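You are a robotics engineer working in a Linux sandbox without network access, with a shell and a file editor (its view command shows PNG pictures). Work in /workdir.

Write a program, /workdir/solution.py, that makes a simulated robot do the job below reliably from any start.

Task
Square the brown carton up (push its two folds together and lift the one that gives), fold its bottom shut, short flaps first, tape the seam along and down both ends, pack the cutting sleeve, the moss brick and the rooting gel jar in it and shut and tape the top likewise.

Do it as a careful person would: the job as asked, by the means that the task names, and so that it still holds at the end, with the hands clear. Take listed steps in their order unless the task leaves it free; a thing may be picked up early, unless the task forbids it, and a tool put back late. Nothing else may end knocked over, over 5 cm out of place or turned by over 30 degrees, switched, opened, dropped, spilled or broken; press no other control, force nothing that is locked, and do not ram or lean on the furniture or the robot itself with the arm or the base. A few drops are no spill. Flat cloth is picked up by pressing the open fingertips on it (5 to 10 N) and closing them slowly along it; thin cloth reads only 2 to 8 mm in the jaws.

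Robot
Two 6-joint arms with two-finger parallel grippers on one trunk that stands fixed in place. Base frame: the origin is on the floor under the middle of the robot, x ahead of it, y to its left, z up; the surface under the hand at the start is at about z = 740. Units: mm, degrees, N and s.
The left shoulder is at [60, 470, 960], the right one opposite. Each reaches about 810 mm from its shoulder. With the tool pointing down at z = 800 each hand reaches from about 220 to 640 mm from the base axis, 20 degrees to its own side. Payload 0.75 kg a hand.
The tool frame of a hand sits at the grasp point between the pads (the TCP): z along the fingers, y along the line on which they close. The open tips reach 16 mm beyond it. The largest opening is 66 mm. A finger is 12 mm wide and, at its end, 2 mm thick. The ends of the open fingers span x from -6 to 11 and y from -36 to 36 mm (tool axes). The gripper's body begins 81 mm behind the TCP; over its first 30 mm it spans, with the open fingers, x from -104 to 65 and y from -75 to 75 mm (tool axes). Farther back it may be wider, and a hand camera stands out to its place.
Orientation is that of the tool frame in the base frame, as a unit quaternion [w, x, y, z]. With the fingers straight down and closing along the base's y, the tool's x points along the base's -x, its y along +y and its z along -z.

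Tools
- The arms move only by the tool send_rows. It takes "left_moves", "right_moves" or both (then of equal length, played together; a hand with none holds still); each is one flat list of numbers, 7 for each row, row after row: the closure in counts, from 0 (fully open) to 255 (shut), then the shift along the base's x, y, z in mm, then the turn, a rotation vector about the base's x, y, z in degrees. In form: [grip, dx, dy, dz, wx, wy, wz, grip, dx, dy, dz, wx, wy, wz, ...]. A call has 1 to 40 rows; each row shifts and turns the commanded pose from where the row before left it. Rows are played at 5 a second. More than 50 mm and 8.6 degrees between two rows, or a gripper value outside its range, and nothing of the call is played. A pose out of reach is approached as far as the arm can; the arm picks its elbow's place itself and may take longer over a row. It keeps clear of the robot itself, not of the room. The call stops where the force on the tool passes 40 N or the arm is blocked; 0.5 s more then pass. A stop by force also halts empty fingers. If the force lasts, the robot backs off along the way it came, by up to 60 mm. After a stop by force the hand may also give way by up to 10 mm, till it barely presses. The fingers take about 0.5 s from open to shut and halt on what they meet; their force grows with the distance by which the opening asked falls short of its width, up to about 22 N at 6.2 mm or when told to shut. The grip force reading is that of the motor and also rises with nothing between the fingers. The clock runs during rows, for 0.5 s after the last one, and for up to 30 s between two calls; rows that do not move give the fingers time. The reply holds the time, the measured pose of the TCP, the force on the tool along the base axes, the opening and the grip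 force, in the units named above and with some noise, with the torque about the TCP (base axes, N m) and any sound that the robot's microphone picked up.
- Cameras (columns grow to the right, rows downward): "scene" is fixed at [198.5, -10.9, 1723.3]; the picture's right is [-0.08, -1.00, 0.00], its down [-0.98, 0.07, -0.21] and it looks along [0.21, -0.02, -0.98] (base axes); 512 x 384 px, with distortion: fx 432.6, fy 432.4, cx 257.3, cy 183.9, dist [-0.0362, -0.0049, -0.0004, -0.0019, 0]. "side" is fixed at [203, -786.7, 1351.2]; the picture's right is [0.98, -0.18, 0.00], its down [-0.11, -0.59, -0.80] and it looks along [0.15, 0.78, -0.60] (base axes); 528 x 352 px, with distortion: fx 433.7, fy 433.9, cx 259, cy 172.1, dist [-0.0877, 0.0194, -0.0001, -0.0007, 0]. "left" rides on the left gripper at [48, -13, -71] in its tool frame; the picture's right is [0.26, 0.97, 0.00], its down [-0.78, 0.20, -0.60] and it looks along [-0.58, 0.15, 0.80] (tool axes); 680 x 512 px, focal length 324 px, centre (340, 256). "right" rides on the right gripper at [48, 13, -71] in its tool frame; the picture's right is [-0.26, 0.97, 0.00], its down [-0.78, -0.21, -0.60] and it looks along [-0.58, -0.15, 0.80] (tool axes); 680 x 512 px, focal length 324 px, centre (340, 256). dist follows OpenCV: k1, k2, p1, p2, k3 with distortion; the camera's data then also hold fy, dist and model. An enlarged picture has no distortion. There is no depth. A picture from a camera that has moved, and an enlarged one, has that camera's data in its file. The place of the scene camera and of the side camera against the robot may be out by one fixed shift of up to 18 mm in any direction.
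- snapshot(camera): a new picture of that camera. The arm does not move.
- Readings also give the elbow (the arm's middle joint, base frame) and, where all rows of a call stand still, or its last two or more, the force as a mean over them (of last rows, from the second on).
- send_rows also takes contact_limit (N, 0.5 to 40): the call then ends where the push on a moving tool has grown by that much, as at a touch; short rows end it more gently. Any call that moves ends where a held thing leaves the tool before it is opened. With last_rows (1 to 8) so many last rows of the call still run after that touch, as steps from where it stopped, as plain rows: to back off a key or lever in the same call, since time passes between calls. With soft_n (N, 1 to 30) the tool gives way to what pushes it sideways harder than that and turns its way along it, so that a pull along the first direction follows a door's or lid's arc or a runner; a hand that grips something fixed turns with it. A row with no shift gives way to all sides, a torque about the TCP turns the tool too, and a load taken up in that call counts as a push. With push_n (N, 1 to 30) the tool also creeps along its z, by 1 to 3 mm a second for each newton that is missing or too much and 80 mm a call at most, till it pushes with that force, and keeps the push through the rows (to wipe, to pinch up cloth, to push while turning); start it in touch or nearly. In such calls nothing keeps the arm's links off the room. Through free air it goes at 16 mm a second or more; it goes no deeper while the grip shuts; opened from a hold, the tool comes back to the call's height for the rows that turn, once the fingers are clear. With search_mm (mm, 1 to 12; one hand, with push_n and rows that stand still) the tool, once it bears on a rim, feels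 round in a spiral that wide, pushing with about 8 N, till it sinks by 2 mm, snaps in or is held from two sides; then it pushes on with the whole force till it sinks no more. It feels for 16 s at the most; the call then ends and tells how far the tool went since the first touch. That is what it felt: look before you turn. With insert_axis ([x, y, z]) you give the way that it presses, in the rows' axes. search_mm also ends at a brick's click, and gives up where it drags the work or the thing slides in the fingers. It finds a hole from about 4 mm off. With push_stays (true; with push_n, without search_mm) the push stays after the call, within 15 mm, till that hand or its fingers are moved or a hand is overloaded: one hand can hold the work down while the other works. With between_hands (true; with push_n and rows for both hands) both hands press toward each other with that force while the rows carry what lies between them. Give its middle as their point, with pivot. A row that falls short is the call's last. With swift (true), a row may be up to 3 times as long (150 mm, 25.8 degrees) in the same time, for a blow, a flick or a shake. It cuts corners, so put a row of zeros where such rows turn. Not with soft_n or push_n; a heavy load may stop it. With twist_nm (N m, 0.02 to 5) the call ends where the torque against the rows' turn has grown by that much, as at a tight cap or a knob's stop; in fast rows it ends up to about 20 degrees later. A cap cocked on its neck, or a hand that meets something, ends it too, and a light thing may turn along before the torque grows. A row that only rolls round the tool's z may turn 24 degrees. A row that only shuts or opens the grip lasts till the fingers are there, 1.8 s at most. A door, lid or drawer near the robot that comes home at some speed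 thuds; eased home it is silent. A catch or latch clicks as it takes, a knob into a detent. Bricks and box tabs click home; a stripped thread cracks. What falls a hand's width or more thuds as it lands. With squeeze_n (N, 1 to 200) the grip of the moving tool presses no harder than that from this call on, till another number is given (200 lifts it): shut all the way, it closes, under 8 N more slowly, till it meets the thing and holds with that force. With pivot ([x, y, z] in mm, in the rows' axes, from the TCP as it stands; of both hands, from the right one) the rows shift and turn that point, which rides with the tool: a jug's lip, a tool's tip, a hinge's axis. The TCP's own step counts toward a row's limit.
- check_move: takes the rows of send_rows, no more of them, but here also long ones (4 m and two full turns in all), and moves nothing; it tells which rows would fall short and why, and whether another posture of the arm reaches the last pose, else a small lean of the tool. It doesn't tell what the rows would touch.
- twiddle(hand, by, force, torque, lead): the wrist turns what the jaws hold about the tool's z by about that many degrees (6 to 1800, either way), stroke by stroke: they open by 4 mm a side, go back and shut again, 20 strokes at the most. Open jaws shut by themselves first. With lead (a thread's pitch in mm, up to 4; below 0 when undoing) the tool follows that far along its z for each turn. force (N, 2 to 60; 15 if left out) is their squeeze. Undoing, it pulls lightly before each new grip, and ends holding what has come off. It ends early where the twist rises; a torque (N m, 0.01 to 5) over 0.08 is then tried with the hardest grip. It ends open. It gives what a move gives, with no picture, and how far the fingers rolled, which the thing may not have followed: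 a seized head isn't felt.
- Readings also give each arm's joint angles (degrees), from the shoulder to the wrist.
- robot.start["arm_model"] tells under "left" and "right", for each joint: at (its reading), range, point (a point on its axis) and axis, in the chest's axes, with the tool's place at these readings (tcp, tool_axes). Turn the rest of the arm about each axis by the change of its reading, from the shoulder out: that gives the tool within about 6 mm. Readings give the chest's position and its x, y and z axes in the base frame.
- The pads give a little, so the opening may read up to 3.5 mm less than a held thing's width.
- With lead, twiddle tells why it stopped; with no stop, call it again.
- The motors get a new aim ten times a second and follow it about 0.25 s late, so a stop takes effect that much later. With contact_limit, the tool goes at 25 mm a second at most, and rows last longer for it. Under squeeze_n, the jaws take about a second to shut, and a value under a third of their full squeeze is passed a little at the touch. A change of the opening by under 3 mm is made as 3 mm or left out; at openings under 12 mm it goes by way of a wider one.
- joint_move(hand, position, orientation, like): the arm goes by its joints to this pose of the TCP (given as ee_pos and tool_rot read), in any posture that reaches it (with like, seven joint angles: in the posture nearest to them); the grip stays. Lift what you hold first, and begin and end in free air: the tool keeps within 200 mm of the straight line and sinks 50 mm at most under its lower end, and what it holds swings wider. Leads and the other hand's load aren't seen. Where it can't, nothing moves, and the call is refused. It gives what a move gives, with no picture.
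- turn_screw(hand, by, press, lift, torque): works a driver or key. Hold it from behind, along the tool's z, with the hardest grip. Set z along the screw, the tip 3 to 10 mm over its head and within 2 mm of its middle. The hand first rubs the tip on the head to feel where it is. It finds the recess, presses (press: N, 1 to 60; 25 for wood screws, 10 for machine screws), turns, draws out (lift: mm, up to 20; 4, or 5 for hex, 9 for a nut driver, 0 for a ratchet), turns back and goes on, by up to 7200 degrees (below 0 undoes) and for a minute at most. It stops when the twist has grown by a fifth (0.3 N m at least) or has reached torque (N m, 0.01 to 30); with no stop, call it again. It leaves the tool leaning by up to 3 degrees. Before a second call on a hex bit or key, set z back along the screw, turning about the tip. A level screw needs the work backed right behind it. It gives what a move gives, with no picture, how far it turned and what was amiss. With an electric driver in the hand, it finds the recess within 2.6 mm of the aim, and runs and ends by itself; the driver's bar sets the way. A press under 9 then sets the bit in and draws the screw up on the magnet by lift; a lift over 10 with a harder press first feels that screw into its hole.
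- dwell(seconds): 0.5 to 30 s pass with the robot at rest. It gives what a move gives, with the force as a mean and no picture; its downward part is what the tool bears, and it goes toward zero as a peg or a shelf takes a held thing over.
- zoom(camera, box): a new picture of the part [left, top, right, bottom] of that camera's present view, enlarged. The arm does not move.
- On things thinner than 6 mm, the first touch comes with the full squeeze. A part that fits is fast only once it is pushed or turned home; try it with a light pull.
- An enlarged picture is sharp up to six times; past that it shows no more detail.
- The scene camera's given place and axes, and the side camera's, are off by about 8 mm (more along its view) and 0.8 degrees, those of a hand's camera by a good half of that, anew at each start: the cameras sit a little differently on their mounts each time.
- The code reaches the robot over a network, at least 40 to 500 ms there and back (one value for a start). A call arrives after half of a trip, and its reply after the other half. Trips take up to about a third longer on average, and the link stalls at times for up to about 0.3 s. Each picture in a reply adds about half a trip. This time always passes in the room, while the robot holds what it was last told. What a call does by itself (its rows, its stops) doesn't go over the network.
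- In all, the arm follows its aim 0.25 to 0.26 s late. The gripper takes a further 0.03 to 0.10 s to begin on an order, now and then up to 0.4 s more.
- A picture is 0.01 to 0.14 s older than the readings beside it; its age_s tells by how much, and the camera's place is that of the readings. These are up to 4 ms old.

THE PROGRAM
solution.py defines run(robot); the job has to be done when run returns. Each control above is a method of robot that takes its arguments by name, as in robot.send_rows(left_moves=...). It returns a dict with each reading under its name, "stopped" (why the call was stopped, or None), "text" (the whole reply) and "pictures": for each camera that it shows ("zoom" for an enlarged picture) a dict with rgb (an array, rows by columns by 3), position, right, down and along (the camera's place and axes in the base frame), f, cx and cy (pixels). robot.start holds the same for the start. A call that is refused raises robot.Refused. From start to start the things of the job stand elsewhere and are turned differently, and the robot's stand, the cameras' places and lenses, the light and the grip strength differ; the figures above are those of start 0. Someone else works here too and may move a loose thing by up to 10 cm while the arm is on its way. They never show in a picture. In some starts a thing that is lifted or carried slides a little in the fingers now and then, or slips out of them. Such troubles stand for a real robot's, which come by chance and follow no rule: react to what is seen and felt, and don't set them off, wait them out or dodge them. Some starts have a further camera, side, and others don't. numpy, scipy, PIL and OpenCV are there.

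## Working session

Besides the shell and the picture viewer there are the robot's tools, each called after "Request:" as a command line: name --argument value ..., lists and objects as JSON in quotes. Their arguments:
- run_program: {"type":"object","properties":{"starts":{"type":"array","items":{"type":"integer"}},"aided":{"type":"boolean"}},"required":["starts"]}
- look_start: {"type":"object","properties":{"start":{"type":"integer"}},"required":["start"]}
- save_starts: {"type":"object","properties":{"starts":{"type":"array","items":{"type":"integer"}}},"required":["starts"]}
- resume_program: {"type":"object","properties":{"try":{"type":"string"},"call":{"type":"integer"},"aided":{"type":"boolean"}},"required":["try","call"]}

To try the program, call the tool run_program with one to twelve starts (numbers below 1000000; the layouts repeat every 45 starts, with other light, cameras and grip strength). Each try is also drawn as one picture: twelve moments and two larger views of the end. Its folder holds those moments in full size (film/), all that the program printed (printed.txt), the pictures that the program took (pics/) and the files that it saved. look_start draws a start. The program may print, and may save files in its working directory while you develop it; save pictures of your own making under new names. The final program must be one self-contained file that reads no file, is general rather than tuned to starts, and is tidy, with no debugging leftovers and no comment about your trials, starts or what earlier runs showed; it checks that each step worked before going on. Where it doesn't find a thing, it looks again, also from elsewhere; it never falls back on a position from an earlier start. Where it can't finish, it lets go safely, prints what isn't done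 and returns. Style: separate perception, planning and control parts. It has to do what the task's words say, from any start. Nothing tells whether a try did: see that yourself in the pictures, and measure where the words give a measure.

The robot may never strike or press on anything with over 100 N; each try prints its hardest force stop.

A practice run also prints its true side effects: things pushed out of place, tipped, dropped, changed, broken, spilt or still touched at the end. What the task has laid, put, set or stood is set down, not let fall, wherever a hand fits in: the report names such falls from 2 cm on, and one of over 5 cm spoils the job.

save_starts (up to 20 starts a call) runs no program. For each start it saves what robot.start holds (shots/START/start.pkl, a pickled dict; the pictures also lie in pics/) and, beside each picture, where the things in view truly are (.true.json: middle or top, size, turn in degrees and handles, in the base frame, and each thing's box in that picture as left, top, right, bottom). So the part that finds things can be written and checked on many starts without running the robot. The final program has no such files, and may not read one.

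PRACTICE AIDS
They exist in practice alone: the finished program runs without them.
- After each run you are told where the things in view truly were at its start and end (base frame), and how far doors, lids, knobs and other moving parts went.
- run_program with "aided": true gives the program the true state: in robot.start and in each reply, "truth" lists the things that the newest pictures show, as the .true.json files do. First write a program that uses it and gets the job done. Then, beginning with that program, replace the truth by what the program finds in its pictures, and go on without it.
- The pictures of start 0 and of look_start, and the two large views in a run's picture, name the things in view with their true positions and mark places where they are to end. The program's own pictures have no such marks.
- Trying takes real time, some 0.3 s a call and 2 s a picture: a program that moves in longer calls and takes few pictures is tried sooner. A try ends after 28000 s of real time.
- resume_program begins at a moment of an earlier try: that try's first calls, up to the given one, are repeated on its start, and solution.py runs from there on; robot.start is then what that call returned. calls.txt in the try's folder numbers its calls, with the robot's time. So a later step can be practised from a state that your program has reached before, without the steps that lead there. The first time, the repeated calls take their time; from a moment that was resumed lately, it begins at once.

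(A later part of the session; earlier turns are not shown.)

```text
truly, at the start (base frame, mm): brown carton middle [356.0, -83.0, 742.0], turned -93.0 degrees; cutting sleeve middle [513.0, 131.0, 759.0], turned -97.0 degrees; brown carton inside top [312.0, -81.0, 818.0], turned -93.0 degrees; moss brick middle [413.0, 177.0, 756.0], turned -112.0 degrees; rooting gel jar middle [314.0, 146.0, 760.0], turned -86.0 degrees; brown carton left wall middle [358.0, -48.0, 748.0], turned to 2.0 degrees (shut 90.0, open 0.0); brown carton back wall middle [349.0, -233.0, 751.0], turned to 178.0 degrees (shut 90.0, open 0.0); brown carton front bottom flap middle [268.0, -78.0, 742.0], turned to 0.0 degrees (shut 90.0, open 0.0); brown carton left bottom flap middle [273.0, -44.0, 748.0], turned to 0.0 degrees (shut 90.0, open 0.0); brown carton back bottom flap middle [260.0, -228.0, 751.0], turned to 0.0 degrees (shut 90.0, open 0.0); brown carton front top flap middle [445.0, -88.0, 742.0], turned to 0.0 degrees (shut 90.0, open 0.0); brown carton left top flap middle [443.0, -52.0, 748.0], turned to 0.0 degrees (shut 90.0, open 0.0); brown carton back top flap middle [437.0, -237.0, 751.0], turned to 0.0 degrees (shut 90.0, open 0.0); red tape gun middle [435.0, -486.0, 769.0], turned -6.0 degrees
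truly, at the end (base frame, mm): brown carton middle [311.0, -44.0, 792.0], turned 90.0 degrees; cutting sleeve middle [392.0, -43.0, 763.0], turned 0.0 degrees; brown carton inside top [388.0, -43.0, 748.0], turned 90.0 degrees; moss brick middle [413.0, -43.0, 798.0], turned -179.0 degrees; rooting gel jar middle [345.0, -43.0, 802.0], turned -168.0 degrees; brown carton right top flap middle [388.0, 30.0, 835.0], turned to 95.8 degrees (shut 90.0, open 0.0); brown carton left top flap middle [389.0, -117.0, 835.0], turned to 96.3 degrees (shut 90.0, open 0.0); brown carton front top flap middle [350.0, -43.0, 843.0], turned to 90.7 degrees (shut 90.0, open 0.0); brown carton right wall middle [388.0, 68.0, 792.0], turned to 90.1 degrees (shut 90.0, open 0.0); brown carton back top flap middle [427.0, -43.0, 843.0], turned to 90.7 degrees (shut 90.0, open 0.0); brown carton left wall middle [389.0, -155.0, 792.0], turned to 90.1 degrees (shut 90.0, open 0.0); brown carton left bottom flap middle [389.0, -117.0, 747.0], turned to 92.7 degrees (shut 90.0, open 0.0); brown carton back wall middle [465.0, -43.0, 792.0], turned to 89.9 degrees (shut 90.0, open 0.0); brown carton front bottom flap middle [350.0, -43.0, 742.0], turned to 90.2 degrees (shut 90.0, open 0.0); brown carton back bottom flap middle [427.0, -43.0, 742.0], turned to 90.2 degrees (shut 90.0, open 0.0); red tape gun middle [454.0, -411.0, 767.0], turned 11.0 degrees
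truly, parts that move: brown carton left wall turns from 90 (shut) to 0 (open) degrees: 2 at the start, 2 to 135 on the way, 90.1 at the end; brown carton back wall turns from 90 (shut) to 0 (open) degrees: 178 at the start, 45 to 178 on the way, 89.9 at the end; brown carton front bottom flap turns from 90 (shut) to 0 (open) degrees: 0 at the start, -1.4 to 90.9 on the way, 90.2 at the end; brown carton left bottom flap turns from 90 (shut) to 0 (open) degrees: 0 at the start, 0 to 161.2 on the way, 92.7 at the end; brown carton back bottom flap turns from 90 (shut) to 0 (open) degrees: 0 at the start, -1.4 to 90.8 on the way, 90.2 at the end; brown carton front top flap turns from 90 (shut) to 0 (open) degrees: 0 at the start, -0.8 to 90.7 on the way, 90.7 at the end; brown carton left top flap turns from 90 (shut) to 0 (open) degrees: 0 at the start, 0 to 162.6 on the way, 96.3 at the end; brown carton back top flap turns from 90 (shut) to 0 (open) degrees: 0 at the start, -0.1 to 90.8 on the way, 90.7 at the end

start 35: the program ran to its end; ended at 2158 s after 860 calls; force stops 0; side effects: none; picture: runs/113_start35/film.png
truly, at the start (base frame, mm): brown carton middle [416.0, -72.0, 742.0], turned -104.0 degrees; cutting sleeve middle [558.0, 150.0, 759.0], turned -94.0 degrees; brown carton inside top [372.0, -61.0, 818.0], turned -104.0 degrees; moss brick middle [456.0, 217.0, 756.0], turned -95.0 degrees; rooting gel jar middle [376.0, 214.0, 760.0], turned -74.0 degrees; brown carton front bottom flap middle [329.0, -51.0, 742.0], turned to 0.0 degrees (shut 90.0, open 0.0); brown carton left bottom flap middle [342.0, -17.0, 748.0], turned to 0.0 degrees (shut 90.0, open 0.0); brown carton back bottom flap middle [293.0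, -196.0, 751.0], turned to 0.0 degrees (shut 90.0, open 0.0); brown carton left wall middle [424.0, -38.0, 748.0], turned to 2.0 degrees (shut 90.0, open 0.0); brown carton back wall middle [379.0, -217.0, 751.0], turned to 178.0 degrees (shut 90.0, open 0.0); brown carton right bottom flap middle [289.0, -231.0, 744.0], turned to -0.0 degrees (shut 90.0, open 0.0); brown carton right wall middle [371.0, -252.0, 744.0], turned to 2.0 degrees (shut 90.0, open 0.0); brown carton left top flap middle [507.0, -58.0, 748.0], turned to 0.0 degrees (shut 90.0, open 0.0); brown carton front top flap middle [502.0, -93.0, 742.0], turned to 0.0 degrees (shut 90.0, open 0.0); brown carton back top flap middle [466.0, -239.0, 751.0], turned to 0.0 degrees (shut 90.0, open 0.0); brown carton right top flap middle [453.0, -272.0, 744.0], turned to -0.0 degrees (shut 90.0, open 0.0)
truly, at the end (base frame, mm): brown carton middle [308.0, -46.0, 792.0], turned 90.0 degrees; cutting sleeve middle [388.0, -49.0, 763.0], turned 1.0 degrees; brown carton inside top [385.0, -45.0, 748.0], turned 90.0 degrees; moss brick middle [414.0, -45.0, 798.0], turned 0.0 degrees; rooting gel jar middle [340.0, -50.0, 802.0], turned -125.0 degrees; red tape gun middle [458.0, -468.0, 769.0], turned -22.0 degrees; brown carton left top flap middle [385.0, -119.0, 835.0], turned to 96.2 degrees (shut 90.0, open 0.0); brown carton left wall middle [386.0, -157.0, 792.0], turned to 89.7 degrees (shut 90.0, open 0.0)
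truly, parts that move: brown carton front bottom flap turns from 90 (shut) to 0 (open) degrees: 0 at the start, -1.4 to 90.9 on the way, 90.2 at the end; brown carton left bottom flap turns from 90 (shut) to 0 (open) degrees: 0 at the start, 0 to 161.9 on the way, 93 at the end; brown carton back bottom flap turns from 90 (shut) to 0 (open) degrees: 0 at the start, -1.4 to 90.8 on the way, 90.2 at the end; brown carton left wall turns from 90 (shut) to 0 (open) degrees: 2 at the start, 2 to 135 on the way, 89.7 at the end; brown carton back wall turns from 90 (shut) to 0 (open) degrees: 178 at the start, 45 to 178 on the way, 90.3 at the end; brown carton right bottom flap turns from 90 (shut) to 0 (open) degrees: -0 at the start, -0 to 164.2 on the way, 94.2 at the end; brown carton right wall turns from 90 (shut) to 0 (open) degrees: 2 at the start, 2 to 135 on the way, 89.7 at the end; brown carton left top flap turns from 90 (shut) to 0 (open) degrees: 0 at the start, 0 to 160.6 on the way, 96.2 at the end

start 36: the program ran to its end; ended at 2229 s after 928 calls; force stops 0; side effects: none; picture: runs/113_start36/film.png
truly, at the start (base frame, mm): brown carton middle [361.0, -230.0, 742.0], turned -80.0 degrees; cutting sleeve middle [499.0, 28.0, 759.0], turned -80.0 degrees; brown carton inside top [317.0, -238.0, 818.0], turned -80.0 degrees; moss brick middle [414.0, 12.0, 756.0], turned -93.0 degrees; rooting gel jar middle [324.0, 27.0, 760.0], turned -57.0 degrees; brown carton left wall middle [355.0, -195.0, 748.0], turned to 2.0 degrees (shut 90.0, open 0.0); brown carton left bottom flap middle [271.0, -210.0, 748.0], turned to 0.0 degrees (shut 90.0, open 0.0); brown carton back wall middle [387.0, -377.0, 751.0], turned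 to 178.0 degrees (shut 90.0, open 0.0); brown carton back bottom flap middle [300.0, -393.0, 751.0], turned to 0.0 degrees (shut 90.0, open 0.0); brown carton left top flap middle [438.0, -180.0, 748.0], turned to 0.0 degrees (shut 90.0, open 0.0); brown carton back top flap middle [475.0, -362.0, 751.0], turned to 0.0 degrees (shut 90.0, open 0.0); brown carton front bottom flap middle [273.0, -246.0, 742.0], turned to 0.0 degrees (shut 90.0, open 0.0); brown carton front top flap middle [448.0, -214.0, 742.0], turned to 0.0 degrees (shut 90.0, open 0.0); red tape gun middle [394.0, -671.0, 769.0], turned -3.0 degrees; carton leaflet middle [704.0, 27.0, 873.0], turned -77.0 degrees
truly, at the end (base frame, mm): brown carton middle [464.0, -36.0, 792.0], turned -89.0 degrees; cutting sleeve middle [384.0, -36.0, 763.0], turned -179.0 degrees; brown carton inside top [387.0, -37.0, 748.0], turned -89.0 degrees; moss brick middle [363.0, -37.0, 798.0], turned 1.0 degrees; rooting gel jar middle [431.0, -35.0, 802.0], turned 72.0 degrees; brown carton right top flap middle [388.0, -110.0, 835.0], turned to 96.9 degrees (shut 90.0, open 0.0); brown carton right wall middle [389.0, -148.0, 792.0], turned to 90.4 degrees (shut 90.0, open 0.0); red tape gun middle [404.0, -674.0, 769.0], turned -3.0 degrees
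truly, parts that move: brown carton left wall turns from 90 (shut) to 0 (open) degrees: 2 at the start, 2 to 135 on the way, 90.4 at the end; brown carton left bottom flap turns from 90 (shut) to 0 (open) degrees: 0 at the start, 0 to 165 on the way, 93.8 at the end; brown carton back wall turns from 90 (shut) to 0 (open) degrees: 178 at the start, 45 to 178 on the way, 89.6 at the end; brown carton back bottom flap turns from 90 (shut) to 0 (open) degrees: 0 at the start, -1.4 to 90.8 on the way, 90 at the end; brown carton left top flap turns from 90 (shut) to 0 (open) degrees: 0 at the start, 0 to 164.4 on the way, 98.5 at the end; brown carton back top flap turns from 90 (shut) to 0 (open) degrees: 0 at the start, -0.2 to 90.8 on the way, 90.8 at the end; brown carton front bottom flap turns from 90 (shut) to 0 (open) degrees: 0 at the start, -1.5 to 90.9 on the way, 90 at the end; brown carton front top flap turns from 90 (shut) to 0 (open) degrees: 0 at the start, -0.9 to 90.9 on the way, 90.7 at the end

start 37: the program ran to its end; ended at 1137 s after 485 calls; force stops 0; side effects: none; picture: runs/113_start37/film.png
truly, at the start (base frame, mm): brown carton middle [448.0, -76.0, 742.0], turned -110.0 degrees; cutting sleeve middle [565.0, 170.0, 759.0], turned -111.0 degrees; brown carton inside top [406.0, -61.0, 818.0], turned -110.0 degrees; moss brick middle [447.0, 158.0, 756.0], turned -66.0 degrees; rooting gel jar middle [362.0, 184.0, 760.0], turned -83.0 degrees; brown carton left bottom flap middle [380.0, -15.0, 748.0], turned to 0.0 degrees (shut 90.0, open 0.0); brown carton front bottom flap middle [365.0, -46.0, 742.0], turned to 0.0 degrees (shut 90.0, open 0.0); brown carton left wall middle [460.0, -43.0, 748.0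], turned to 2.0 degrees (shut 90.0, open 0.0); brown carton back bottom flap middle [314.0, -187.0, 751.0], turned to 0.0 degrees (shut 90.0, open 0.0); brown carton right bottom flap middle [305.0, -222.0, 744.0], turned to -0.0 degrees (shut 90.0, open 0.0); brown carton back wall middle [397.0, -217.0, 751.0], turned to 178.0 degrees (shut 90.0, open 0.0); brown carton left top flap middle [540.0, -72.0, 748.0], turned to 0.0 degrees (shut 90.0, open 0.0); brown carton right wall middle [385.0, -251.0, 744.0], turned to 2.0 degrees (shut 90.0, open 0.0); carton leaflet middle [737.0, 118.0, 873.0], turned -89.0 degrees; brown carton front top flap middle [532.0, -107.0, 742.0], turned to 0.0 degrees (shut 90.0, open 0.0); brown carton back top flap middle [481.0, -248.0, 751.0], turned to 0.0 degrees (shut 90.0, open 0.0)
truly, at the end (base frame, mm): brown carton middle [315.0, -50.0, 866.0], turned -90.0 degrees; cutting sleeve middle [566.0, 248.0, 759.0], turned 0.0 degrees; brown carton inside top [392.0, -50.0, 911.0], turned -90.0 degrees; moss brick middle [432.0, 272.0, 756.0], turned -180.0 degrees; rooting gel jar middle [353.0, 249.0, 760.0], turned -84.0 degrees; brown carton left bottom flap middle [391.0, 22.0, 909.0], turned to 96.7 degrees (shut 90.0, open 0.0); brown carton front bottom flap middle [353.0, -50.0, 917.0], turned to 90.6 degrees (shut 90.0, open 0.0); brown carton right bottom flap middle [393.0, -126.0, 909.0], turned to 96.7 degrees (shut 90.0, open 0.0); brown carton back bottom flap middle [431.0, -53.0, 917.0], turned to 90.6 degrees (shut 90.0, open 0.0); brown carton left wall middle [392.0, 60.0, 866.0], turned to 88.7 degrees (shut 90.0, open 0.0); brown carton right wall middle [392.0, -164.0, 866.0], turned to 88.7 degrees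 (shut 90.0, open 0.0); brown carton back wall middle [469.0, -53.0, 866.0], turned to 91.3 degrees (shut 90.0, open 0.0); brown carton left top flap middle [392.0, 60.0, 782.0], turned to 0.0 degrees (shut 90.0, open 0.0); brown carton right top flap middle [392.0, -163.0, 782.0], turned to 0.9 degrees (shut 90.0, open 0.0); brown carton front top flap middle [316.0, -50.0, 778.0], turned to 0.9 degrees (shut 90.0, open 0.0); brown carton back top flap middle [468.0, -53.0, 778.0], turned to 0.6 degrees (shut 90.0, open 0.0)
truly, parts that move: brown carton left bottom flap turns from 90 (shut) to 0 (open) degrees: 0 at the start, 0 to 163 on the way, 96.7 at the end; brown carton front bottom flap turns from 90 (shut) to 0 (open) degrees: 0 at the start, -1.4 to 90.7 on the way, 90.6 at the end; brown carton left wall turns from 90 (shut) to 0 (open) degrees: 2 at the start, 2 to 135 on the way, 88.7 at the end; brown carton back bottom flap turns from 90 (shut) to 0 (open) degrees: 0 at the start, -1.4 to 90.7 on the way, 90.6 at the end; brown carton right bottom flap turns from 90 (shut) to 0 (open) degrees: -0 at the start, -0 to 163.1 on the way, 96.7 at the end; brown carton back wall turns from 90 (shut) to 0 (open) degrees: 178 at the start, 45 to 178 on the way, 91.3 at the end; brown carton left top flap turns from 90 (shut) to 0 (open) degrees: 0 at the start, 0 to 0 on the way, 0 at the end; brown carton right wall turns from 90 (shut) to 0 (open) degrees: 2 at the start, 2 to 135 on the way, 88.7 at the end

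start 38: the program ran to its end; ended at 370 s after 201 calls; force stops 0; side effects: none; picture: runs/113_start38/film.png
truly, at the start (base frame, mm): brown carton middle [372.0, -159.0, 742.0], turned -91.0 degrees; cutting sleeve middle [495.0, 98.0, 759.0], turned -74.0 degrees; brown carton inside top [327.0, -158.0, 818.0], turned -91.0 degrees; moss brick middle [412.0, 131.0, 756.0], turned -89.0 degrees; rooting gel jar middle [311.0, 109.0, 760.0], turned -94.0 degrees; brown carton back top flap middle [459.0, -309.0, 751.0], turned to 0.0 degrees (shut 90.0, open 0.0); brown carton back wall middle [370.0, -309.0, 751.0], turned to 178.0 degrees (shut 90.0, open 0.0); brown carton back bottom flap middle [281.0, -308.0, 751.0], turned to 0.0 degrees (shut 90.0, open 0.0); brown carton front top flap middle [460.0, -160.0, 742.0], turned to 0.0 degrees (shut 90.0, open 0.0); brown carton left top flap middle [457.0, -124.0, 748.0], turned to 0.0 degrees (shut 90.0, open 0.0); brown carton left wall middle [372.0, -124.0, 748.0], turned to 2.0 degrees (shut 90.0, open 0.0); brown carton left bottom flap middle [287.0, -123.0, 748.0], turned to 0.0 degrees (shut 90.0, open 0.0); brown carton front bottom flap middle [283.0, -158.0, 742.0], turned to 0.0 degrees (shut 90.0, open 0.0); red tape gun middle [384.0, -584.0, 769.0], turned 11.0 degrees; carton leaflet middle [699.0, 26.0, 873.0], turned -81.0 degrees
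truly, at the end (base frame, mm): brown carton middle [372.0, -159.0, 742.0], turned -91.0 degrees; cutting sleeve middle [487.0, 244.0, 759.0], turned 0.0 degrees; brown carton inside top [327.0, -158.0, 818.0], turned -91.0 degrees; moss brick middle [412.0, 131.0, 756.0], turned -89.0 degrees; rooting gel jar middle [311.0, 109.0, 760.0], turned -94.0 degrees; brown carton back bottom flap middle [281.0, -308.0, 751.0], turned to 0.0 degrees (shut 90.0, open 0.0); brown carton left bottom flap middle [287.0, -123.0, 748.0], turned to 0.0 degrees (shut 90.0, open 0.0); brown carton back wall middle [370.0, -309.0, 751.0], turned to 178.0 degrees (shut 90.0, open 0.0); brown carton front bottom flap middle [283.0, -158.0, 742.0], turned to 0.0 degrees (shut 90.0, open 0.0); brown carton left wall middle [372.0, -124.0, 748.0], turned to 2.0 degrees (shut 90.0, open 0.0); red tape gun middle [384.0, -584.0, 769.0], turned 11.0 degrees; brown carton back top flap middle [459.0, -309.0, 751.0], turned to 0.0 degrees (shut 90.0, open 0.0); brown carton left top flap middle [457.0, -124.0, 748.0], turned to 0.0 degrees (shut 90.0, open 0.0); brown carton front top flap middle [460.0, -160.0, 742.0], turned to 0.0 degrees (shut 90.0, open 0.0)
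truly, parts that move: brown carton back top flap turns from 90 (shut) to 0 (open) degrees: 0 at the start, 0 to 0 on the way, 0 at the end; brown carton back wall turns from 90 (shut) to 0 (open) degrees: 178 at the start, 178 to 178 on the way, 178 at the end; brown carton back bottom flap turns from 90 (shut) to 0 (open) degrees: 0 at the start, 0 to 0 on the way, 0 at the end; brown carton front top flap turns from 90 (shut) to 0 (open) degrees: 0 at the start, 0 to 0 on the way, 0 at the end; brown carton left top flap turns from 90 (shut) to 0 (open) degrees: 0 at the start, 0 to 0 on the way, 0 at the end; brown carton left wall turns from 90 (shut) to 0 (open) degrees: 2 at the start, 2 to 2 on the way, 2 at the end; brown carton left bottom flap turns from 90 (shut) to 0 (open) degrees: 0 at the start, 0 to 0 on the way, 0 at the end; brown carton front bottom flap turns from 90 (shut) to 0 (open) degrees: 0 at the start, 0 to 0 on the way, 0 at the end
```

```bash
cd /workdir && python tools/sum.py 113 | sed -E 's/[0-9]+:STOP row 29[^;]*; //g; s/[0-9]+:ERR [^;]*; //g' | cut -c1-800
```

```text
113_start24 {'open_up': 3, 'tape_half': 5, 'recover': 2} 137:brick 0.21; 468:STOP row 13 (right hand): the held thing left the tool; 500:STOP row 6 (right hand): the held thing left the tool; ## ALL DONE call 977 t 2040
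113_start25 {'turn': 20, 'tape_half': 5, 'recover': 1} 331:STOP row 30 (right hand): the held thing left the tool; 336:OFF left q [56 9 57 4 89 3] goal [55 7 65 7 86 1]; 345:bare 48; 347:bare 48; 358:gun 0.28; ## ALL DONE call 994 t 2196
113_start27 {'tape_half': 5} 157:jar 0.4; 870:bare 30; 872:bare 30; ## ALL DONE call 931 t 2143
113_start29 {} ## ALL DONE call 831 t 1717
113_start30 {'turn': 20, 'recover': 1, 'tape_half': 5} 232:MOVED; Trying to turn the carton: the carton is not where it was.; 342:bare 12; 344:bare 9; ## ALL DONE call 896 t 1858
113_start31 {'put_aside': 4, 'recover': 1} Trying to put the goods aside: the rooting gel jar is not between the fingers.; 156:jar 0.32; ## ALL DONE call 849 t 1923
113_start32 {'turn': 20, 'recover': 1} 254:MOVED; Trying to turn the carton: the carton is not where it was.; ## ALL DONE call 867 t 1749
113_start34 {'put_aside': 4, 'recover': 8, 'stow': 4} 146:STOP row 7 (left hand): the held thing left the tool; 159:jar 0.36; 546:sleeve 0.44; Trying to pack the cutting sleeve: the cutting sleeve is not where it was.; 895:STOP row 6 (right hand): the held thing left the tool; 917:gun 0.05; 921:gun 0.02; Trying to put the tape gun back: the tape gun is not to be seen.; 949:gun 0.08; 953:gun 0.03; 957:gun 0.01; Trying to put the tape gun back: the tape gun is not to be seen.; 976:OFF right q [ 62 -67 133 -15 102 62] goal [ 50 -68 134 -11 99 50]; 981:gun 0.06; 985:gun 0.02; Trying to put the tape gun back: the tape gun is not to be seen.; 1013:gun 0.01; Trying to put the tape gun back: the tape gun is not to be seen.; 1045:gun 0.08; 1049:gun 0.03; 1053:gun 0.01; Trying to put the tape gun ba
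113_start35 {} ## ALL DONE call 860 t 1829
113_start36 {'tape_half': 5, 'stow': 4, 'recover': 1} 130:jar 0.38; 147:jar 0.36; 578:STOP row 6 (left hand): the held thing left the tool; 595:jar 0.27; 924:share 0.5; ## ALL DONE call 928 t 1952
113_start37 {'recover': 7} 253:MOVED; Trying to turn the carton: the carton is not where it was.; 354:STOP row 27 (right hand): the held thing left the tool; 359:OFF left q [58 10 53 1 90 4] goal [57 9 63 2 87 4]; 368:bare 48; 370:bare 48; 375:gun 0.06; 375:gun 0.32; Trying to put the tape gun back: the right camera finds no place to look from.; 393:gun 0.06; 393:gun 0.21; 397:gun 0.13; 401:gun 0.09; 401:gun 0.1; 405:gun 0.05; Trying to put the tape gun back: the tape gun is not to be seen.; 419:gun 0.06; 419:gun 0.17; 423:gun 0.04; 427:gun 0.09; 427:gun 0.1; 431:gun 0.02; Trying to put the tape gun back: the tape gun is not to be seen.; 445:gun 0.04; 445:gun 0.41; Trying to put the tape gun back: the right camera finds no place to look from.; 463:gun 0.05; 463:gun 0.2; 467:gun 0.14; 471:g
113_start38 {'put_aside': 10, 'recover': 9} Trying to put the goods aside: the moss brick lies out of reach.; Trying to put the goods aside: the moss brick lies out of reach.; Trying to put the goods aside: the moss brick lies out of reach.; Trying to put the goods aside: the moss brick lies out of reach.; Trying to put the goods aside: the moss brick lies out of reach.; Trying to put the goods aside: the moss brick lies out of reach.; Trying to put the goods aside: the moss brick lies out of reach.; Trying to put the goods aside: the moss brick lies out of reach.; Trying to put the goods aside: the moss brick lies out of reach.;     raise GiveUp(f"could not {what}"); <run_path>.GiveUp: could not put the goods aside
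```

```bash
cd /workdir; wc -l prog/*; python tools/sum.py 113 | sed -E 's/[0-9]+:STOP row 29[^;]*; //g; s/[0-9]+:ERR [^;]*; //g' | cut -c1-700
```

```text
    40 prog/00_head.py
   159 prog/10_geometry.py
   119 prog/20_arm.py
   142 prog/30_things.py
   269 prog/40_view.py
   137 prog/42_carton.py
   192 prog/44_goods.py
   234 prog/50_motion.py
   456 prog/55_plans.py
   206 prog/60_rig.py
   578 prog/70_job.py
  2532 total
113_start24 {'open_up': 3, 'tape_half': 5, 'recover': 2} 137:brick 0.21; 468:STOP row 13 (right hand): the held thing left the tool; 500:STOP row 6 (right hand): the held thing left the tool; ## ALL DONE call 977 t 2040
113_start25 {'turn': 20, 'tape_half': 5, 'recover': 1} 331:STOP row 30 (right hand): the held thing left the tool; 336:OFF left q [56 9 57 4 89 3] goal [55 7 65 7 86 1]; 345:bare 48; 347:bare 48; 358:gun 0.28; ## ALL DONE call 994 t 2196
113_start27 {'tape_half': 5} 157:jar 0.4; 870:bare 30; 872:bare 30; ## ALL DONE call 931 t 2143
113_start29 {} ## ALL DONE call 831 t 1717
113_start30 {'turn': 20, 'recover': 1, 'tape_half': 5} 232:MOVED; Trying to turn the carton: the carton is not where it was.; 342:bare 12; 344:bare 9; ## ALL DONE call 896 t 1858
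113_start31 {'put_aside': 4, 'recover': 1} Trying to put the goods aside: the rooting gel jar is not between the fingers.; 156:jar 0.32; ## ALL DONE call 849 t 1923
113_start32 {'turn': 20, 'recover': 1} 254:MOVED; Trying to turn the carton: the carton is not where it was.; ## ALL DONE call 867 t 1749
113_start34 {'put_aside': 4, 'recover': 8, 'stow': 4} 146:STOP row 7 (left hand): the held thing left the tool; 159:jar 0.36; 546:sleeve 0.44; Trying to pack the cutting sleeve: the cutting sleeve is not where it was.; 895:STOP row 6 (right hand): the held thing left the tool; 917:gun 0.05; 921:gun 0.02; Trying to put the tape gun back: the tape gun is not to be seen.; 949:gun 0.08; 953:gun 0.03; 957:gun 0.01; Trying to put the tape gun back: the tape gun is not to be seen.; 976:OFF right q [ 62 -67 133 -15 102 62] goal [ 50 -68 134 -11 99 50]; 981:gun 0.06; 985:gun 0.02; Trying to put the tape gun back: the tape gun is not to be seen.; 1013:gun 0.01; Trying to put the tape gun back: the tap
113_start35 {} ## ALL DONE call 860 t 1829
113_start36 {'tape_half': 5, 'stow': 4, 'recover': 1} 130:jar 0.38; 147:jar 0.36; 578:STOP row 6 (left hand): the held thing left the tool; 595:jar 0.27; 924:share 0.5; ## ALL DONE call 928 t 1952
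113_start37 {'recover': 7} 253:MOVED; Trying to turn the carton: the carton is not where it was.; 354:STOP row 27 (right hand): the held thing left the tool; 359:OFF left q [58 10 53 1 90 4] goal [57 9 63 2 87 4]; 368:bare 48; 370:bare 48; 375:gun 0.06; 375:gun 0.32; Trying to put the tape gun back: the right camera finds no place to look from.; 393:gun 0.06; 393:gun 0.21; 397:gun 0.13; 401:gun 0.09; 401:gun 0.1; 405:gun 0.05; Trying to put the tape gun back: the tape gun is not to be seen.; 419:gun 0.06; 419:gun 0.17; 423:gun 0.04; 427:gun 0.09; 427:gun 0.1; 431:gun 0.02; Trying to put the tape gun back: the tape gun is not to be seen.; 445:gun 0.04; 445:gun 0.41; Trying to put the tape gun
113_start38 {'put_aside': 10, 'recover': 9} Trying to put the goods aside: the moss brick lies out of reach.; Trying to put the goods aside: the moss brick lies out of reach.; Trying to put the goods aside: the moss brick lies out of reach.; Trying to put the goods aside: the moss brick lies out of reach.; Trying to put the goods aside: the moss brick lies out of reach.; Trying to put the goods aside: the moss brick lies out of reach.; Trying to put the goods aside: the moss brick lies out of reach.; Trying to put the goods aside: the moss brick lies out of reach.; Trying to put the goods aside: the moss brick lies out of reach.;     raise GiveUp(f"could not {what}"); <run_path>.GiveUp: coul
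```

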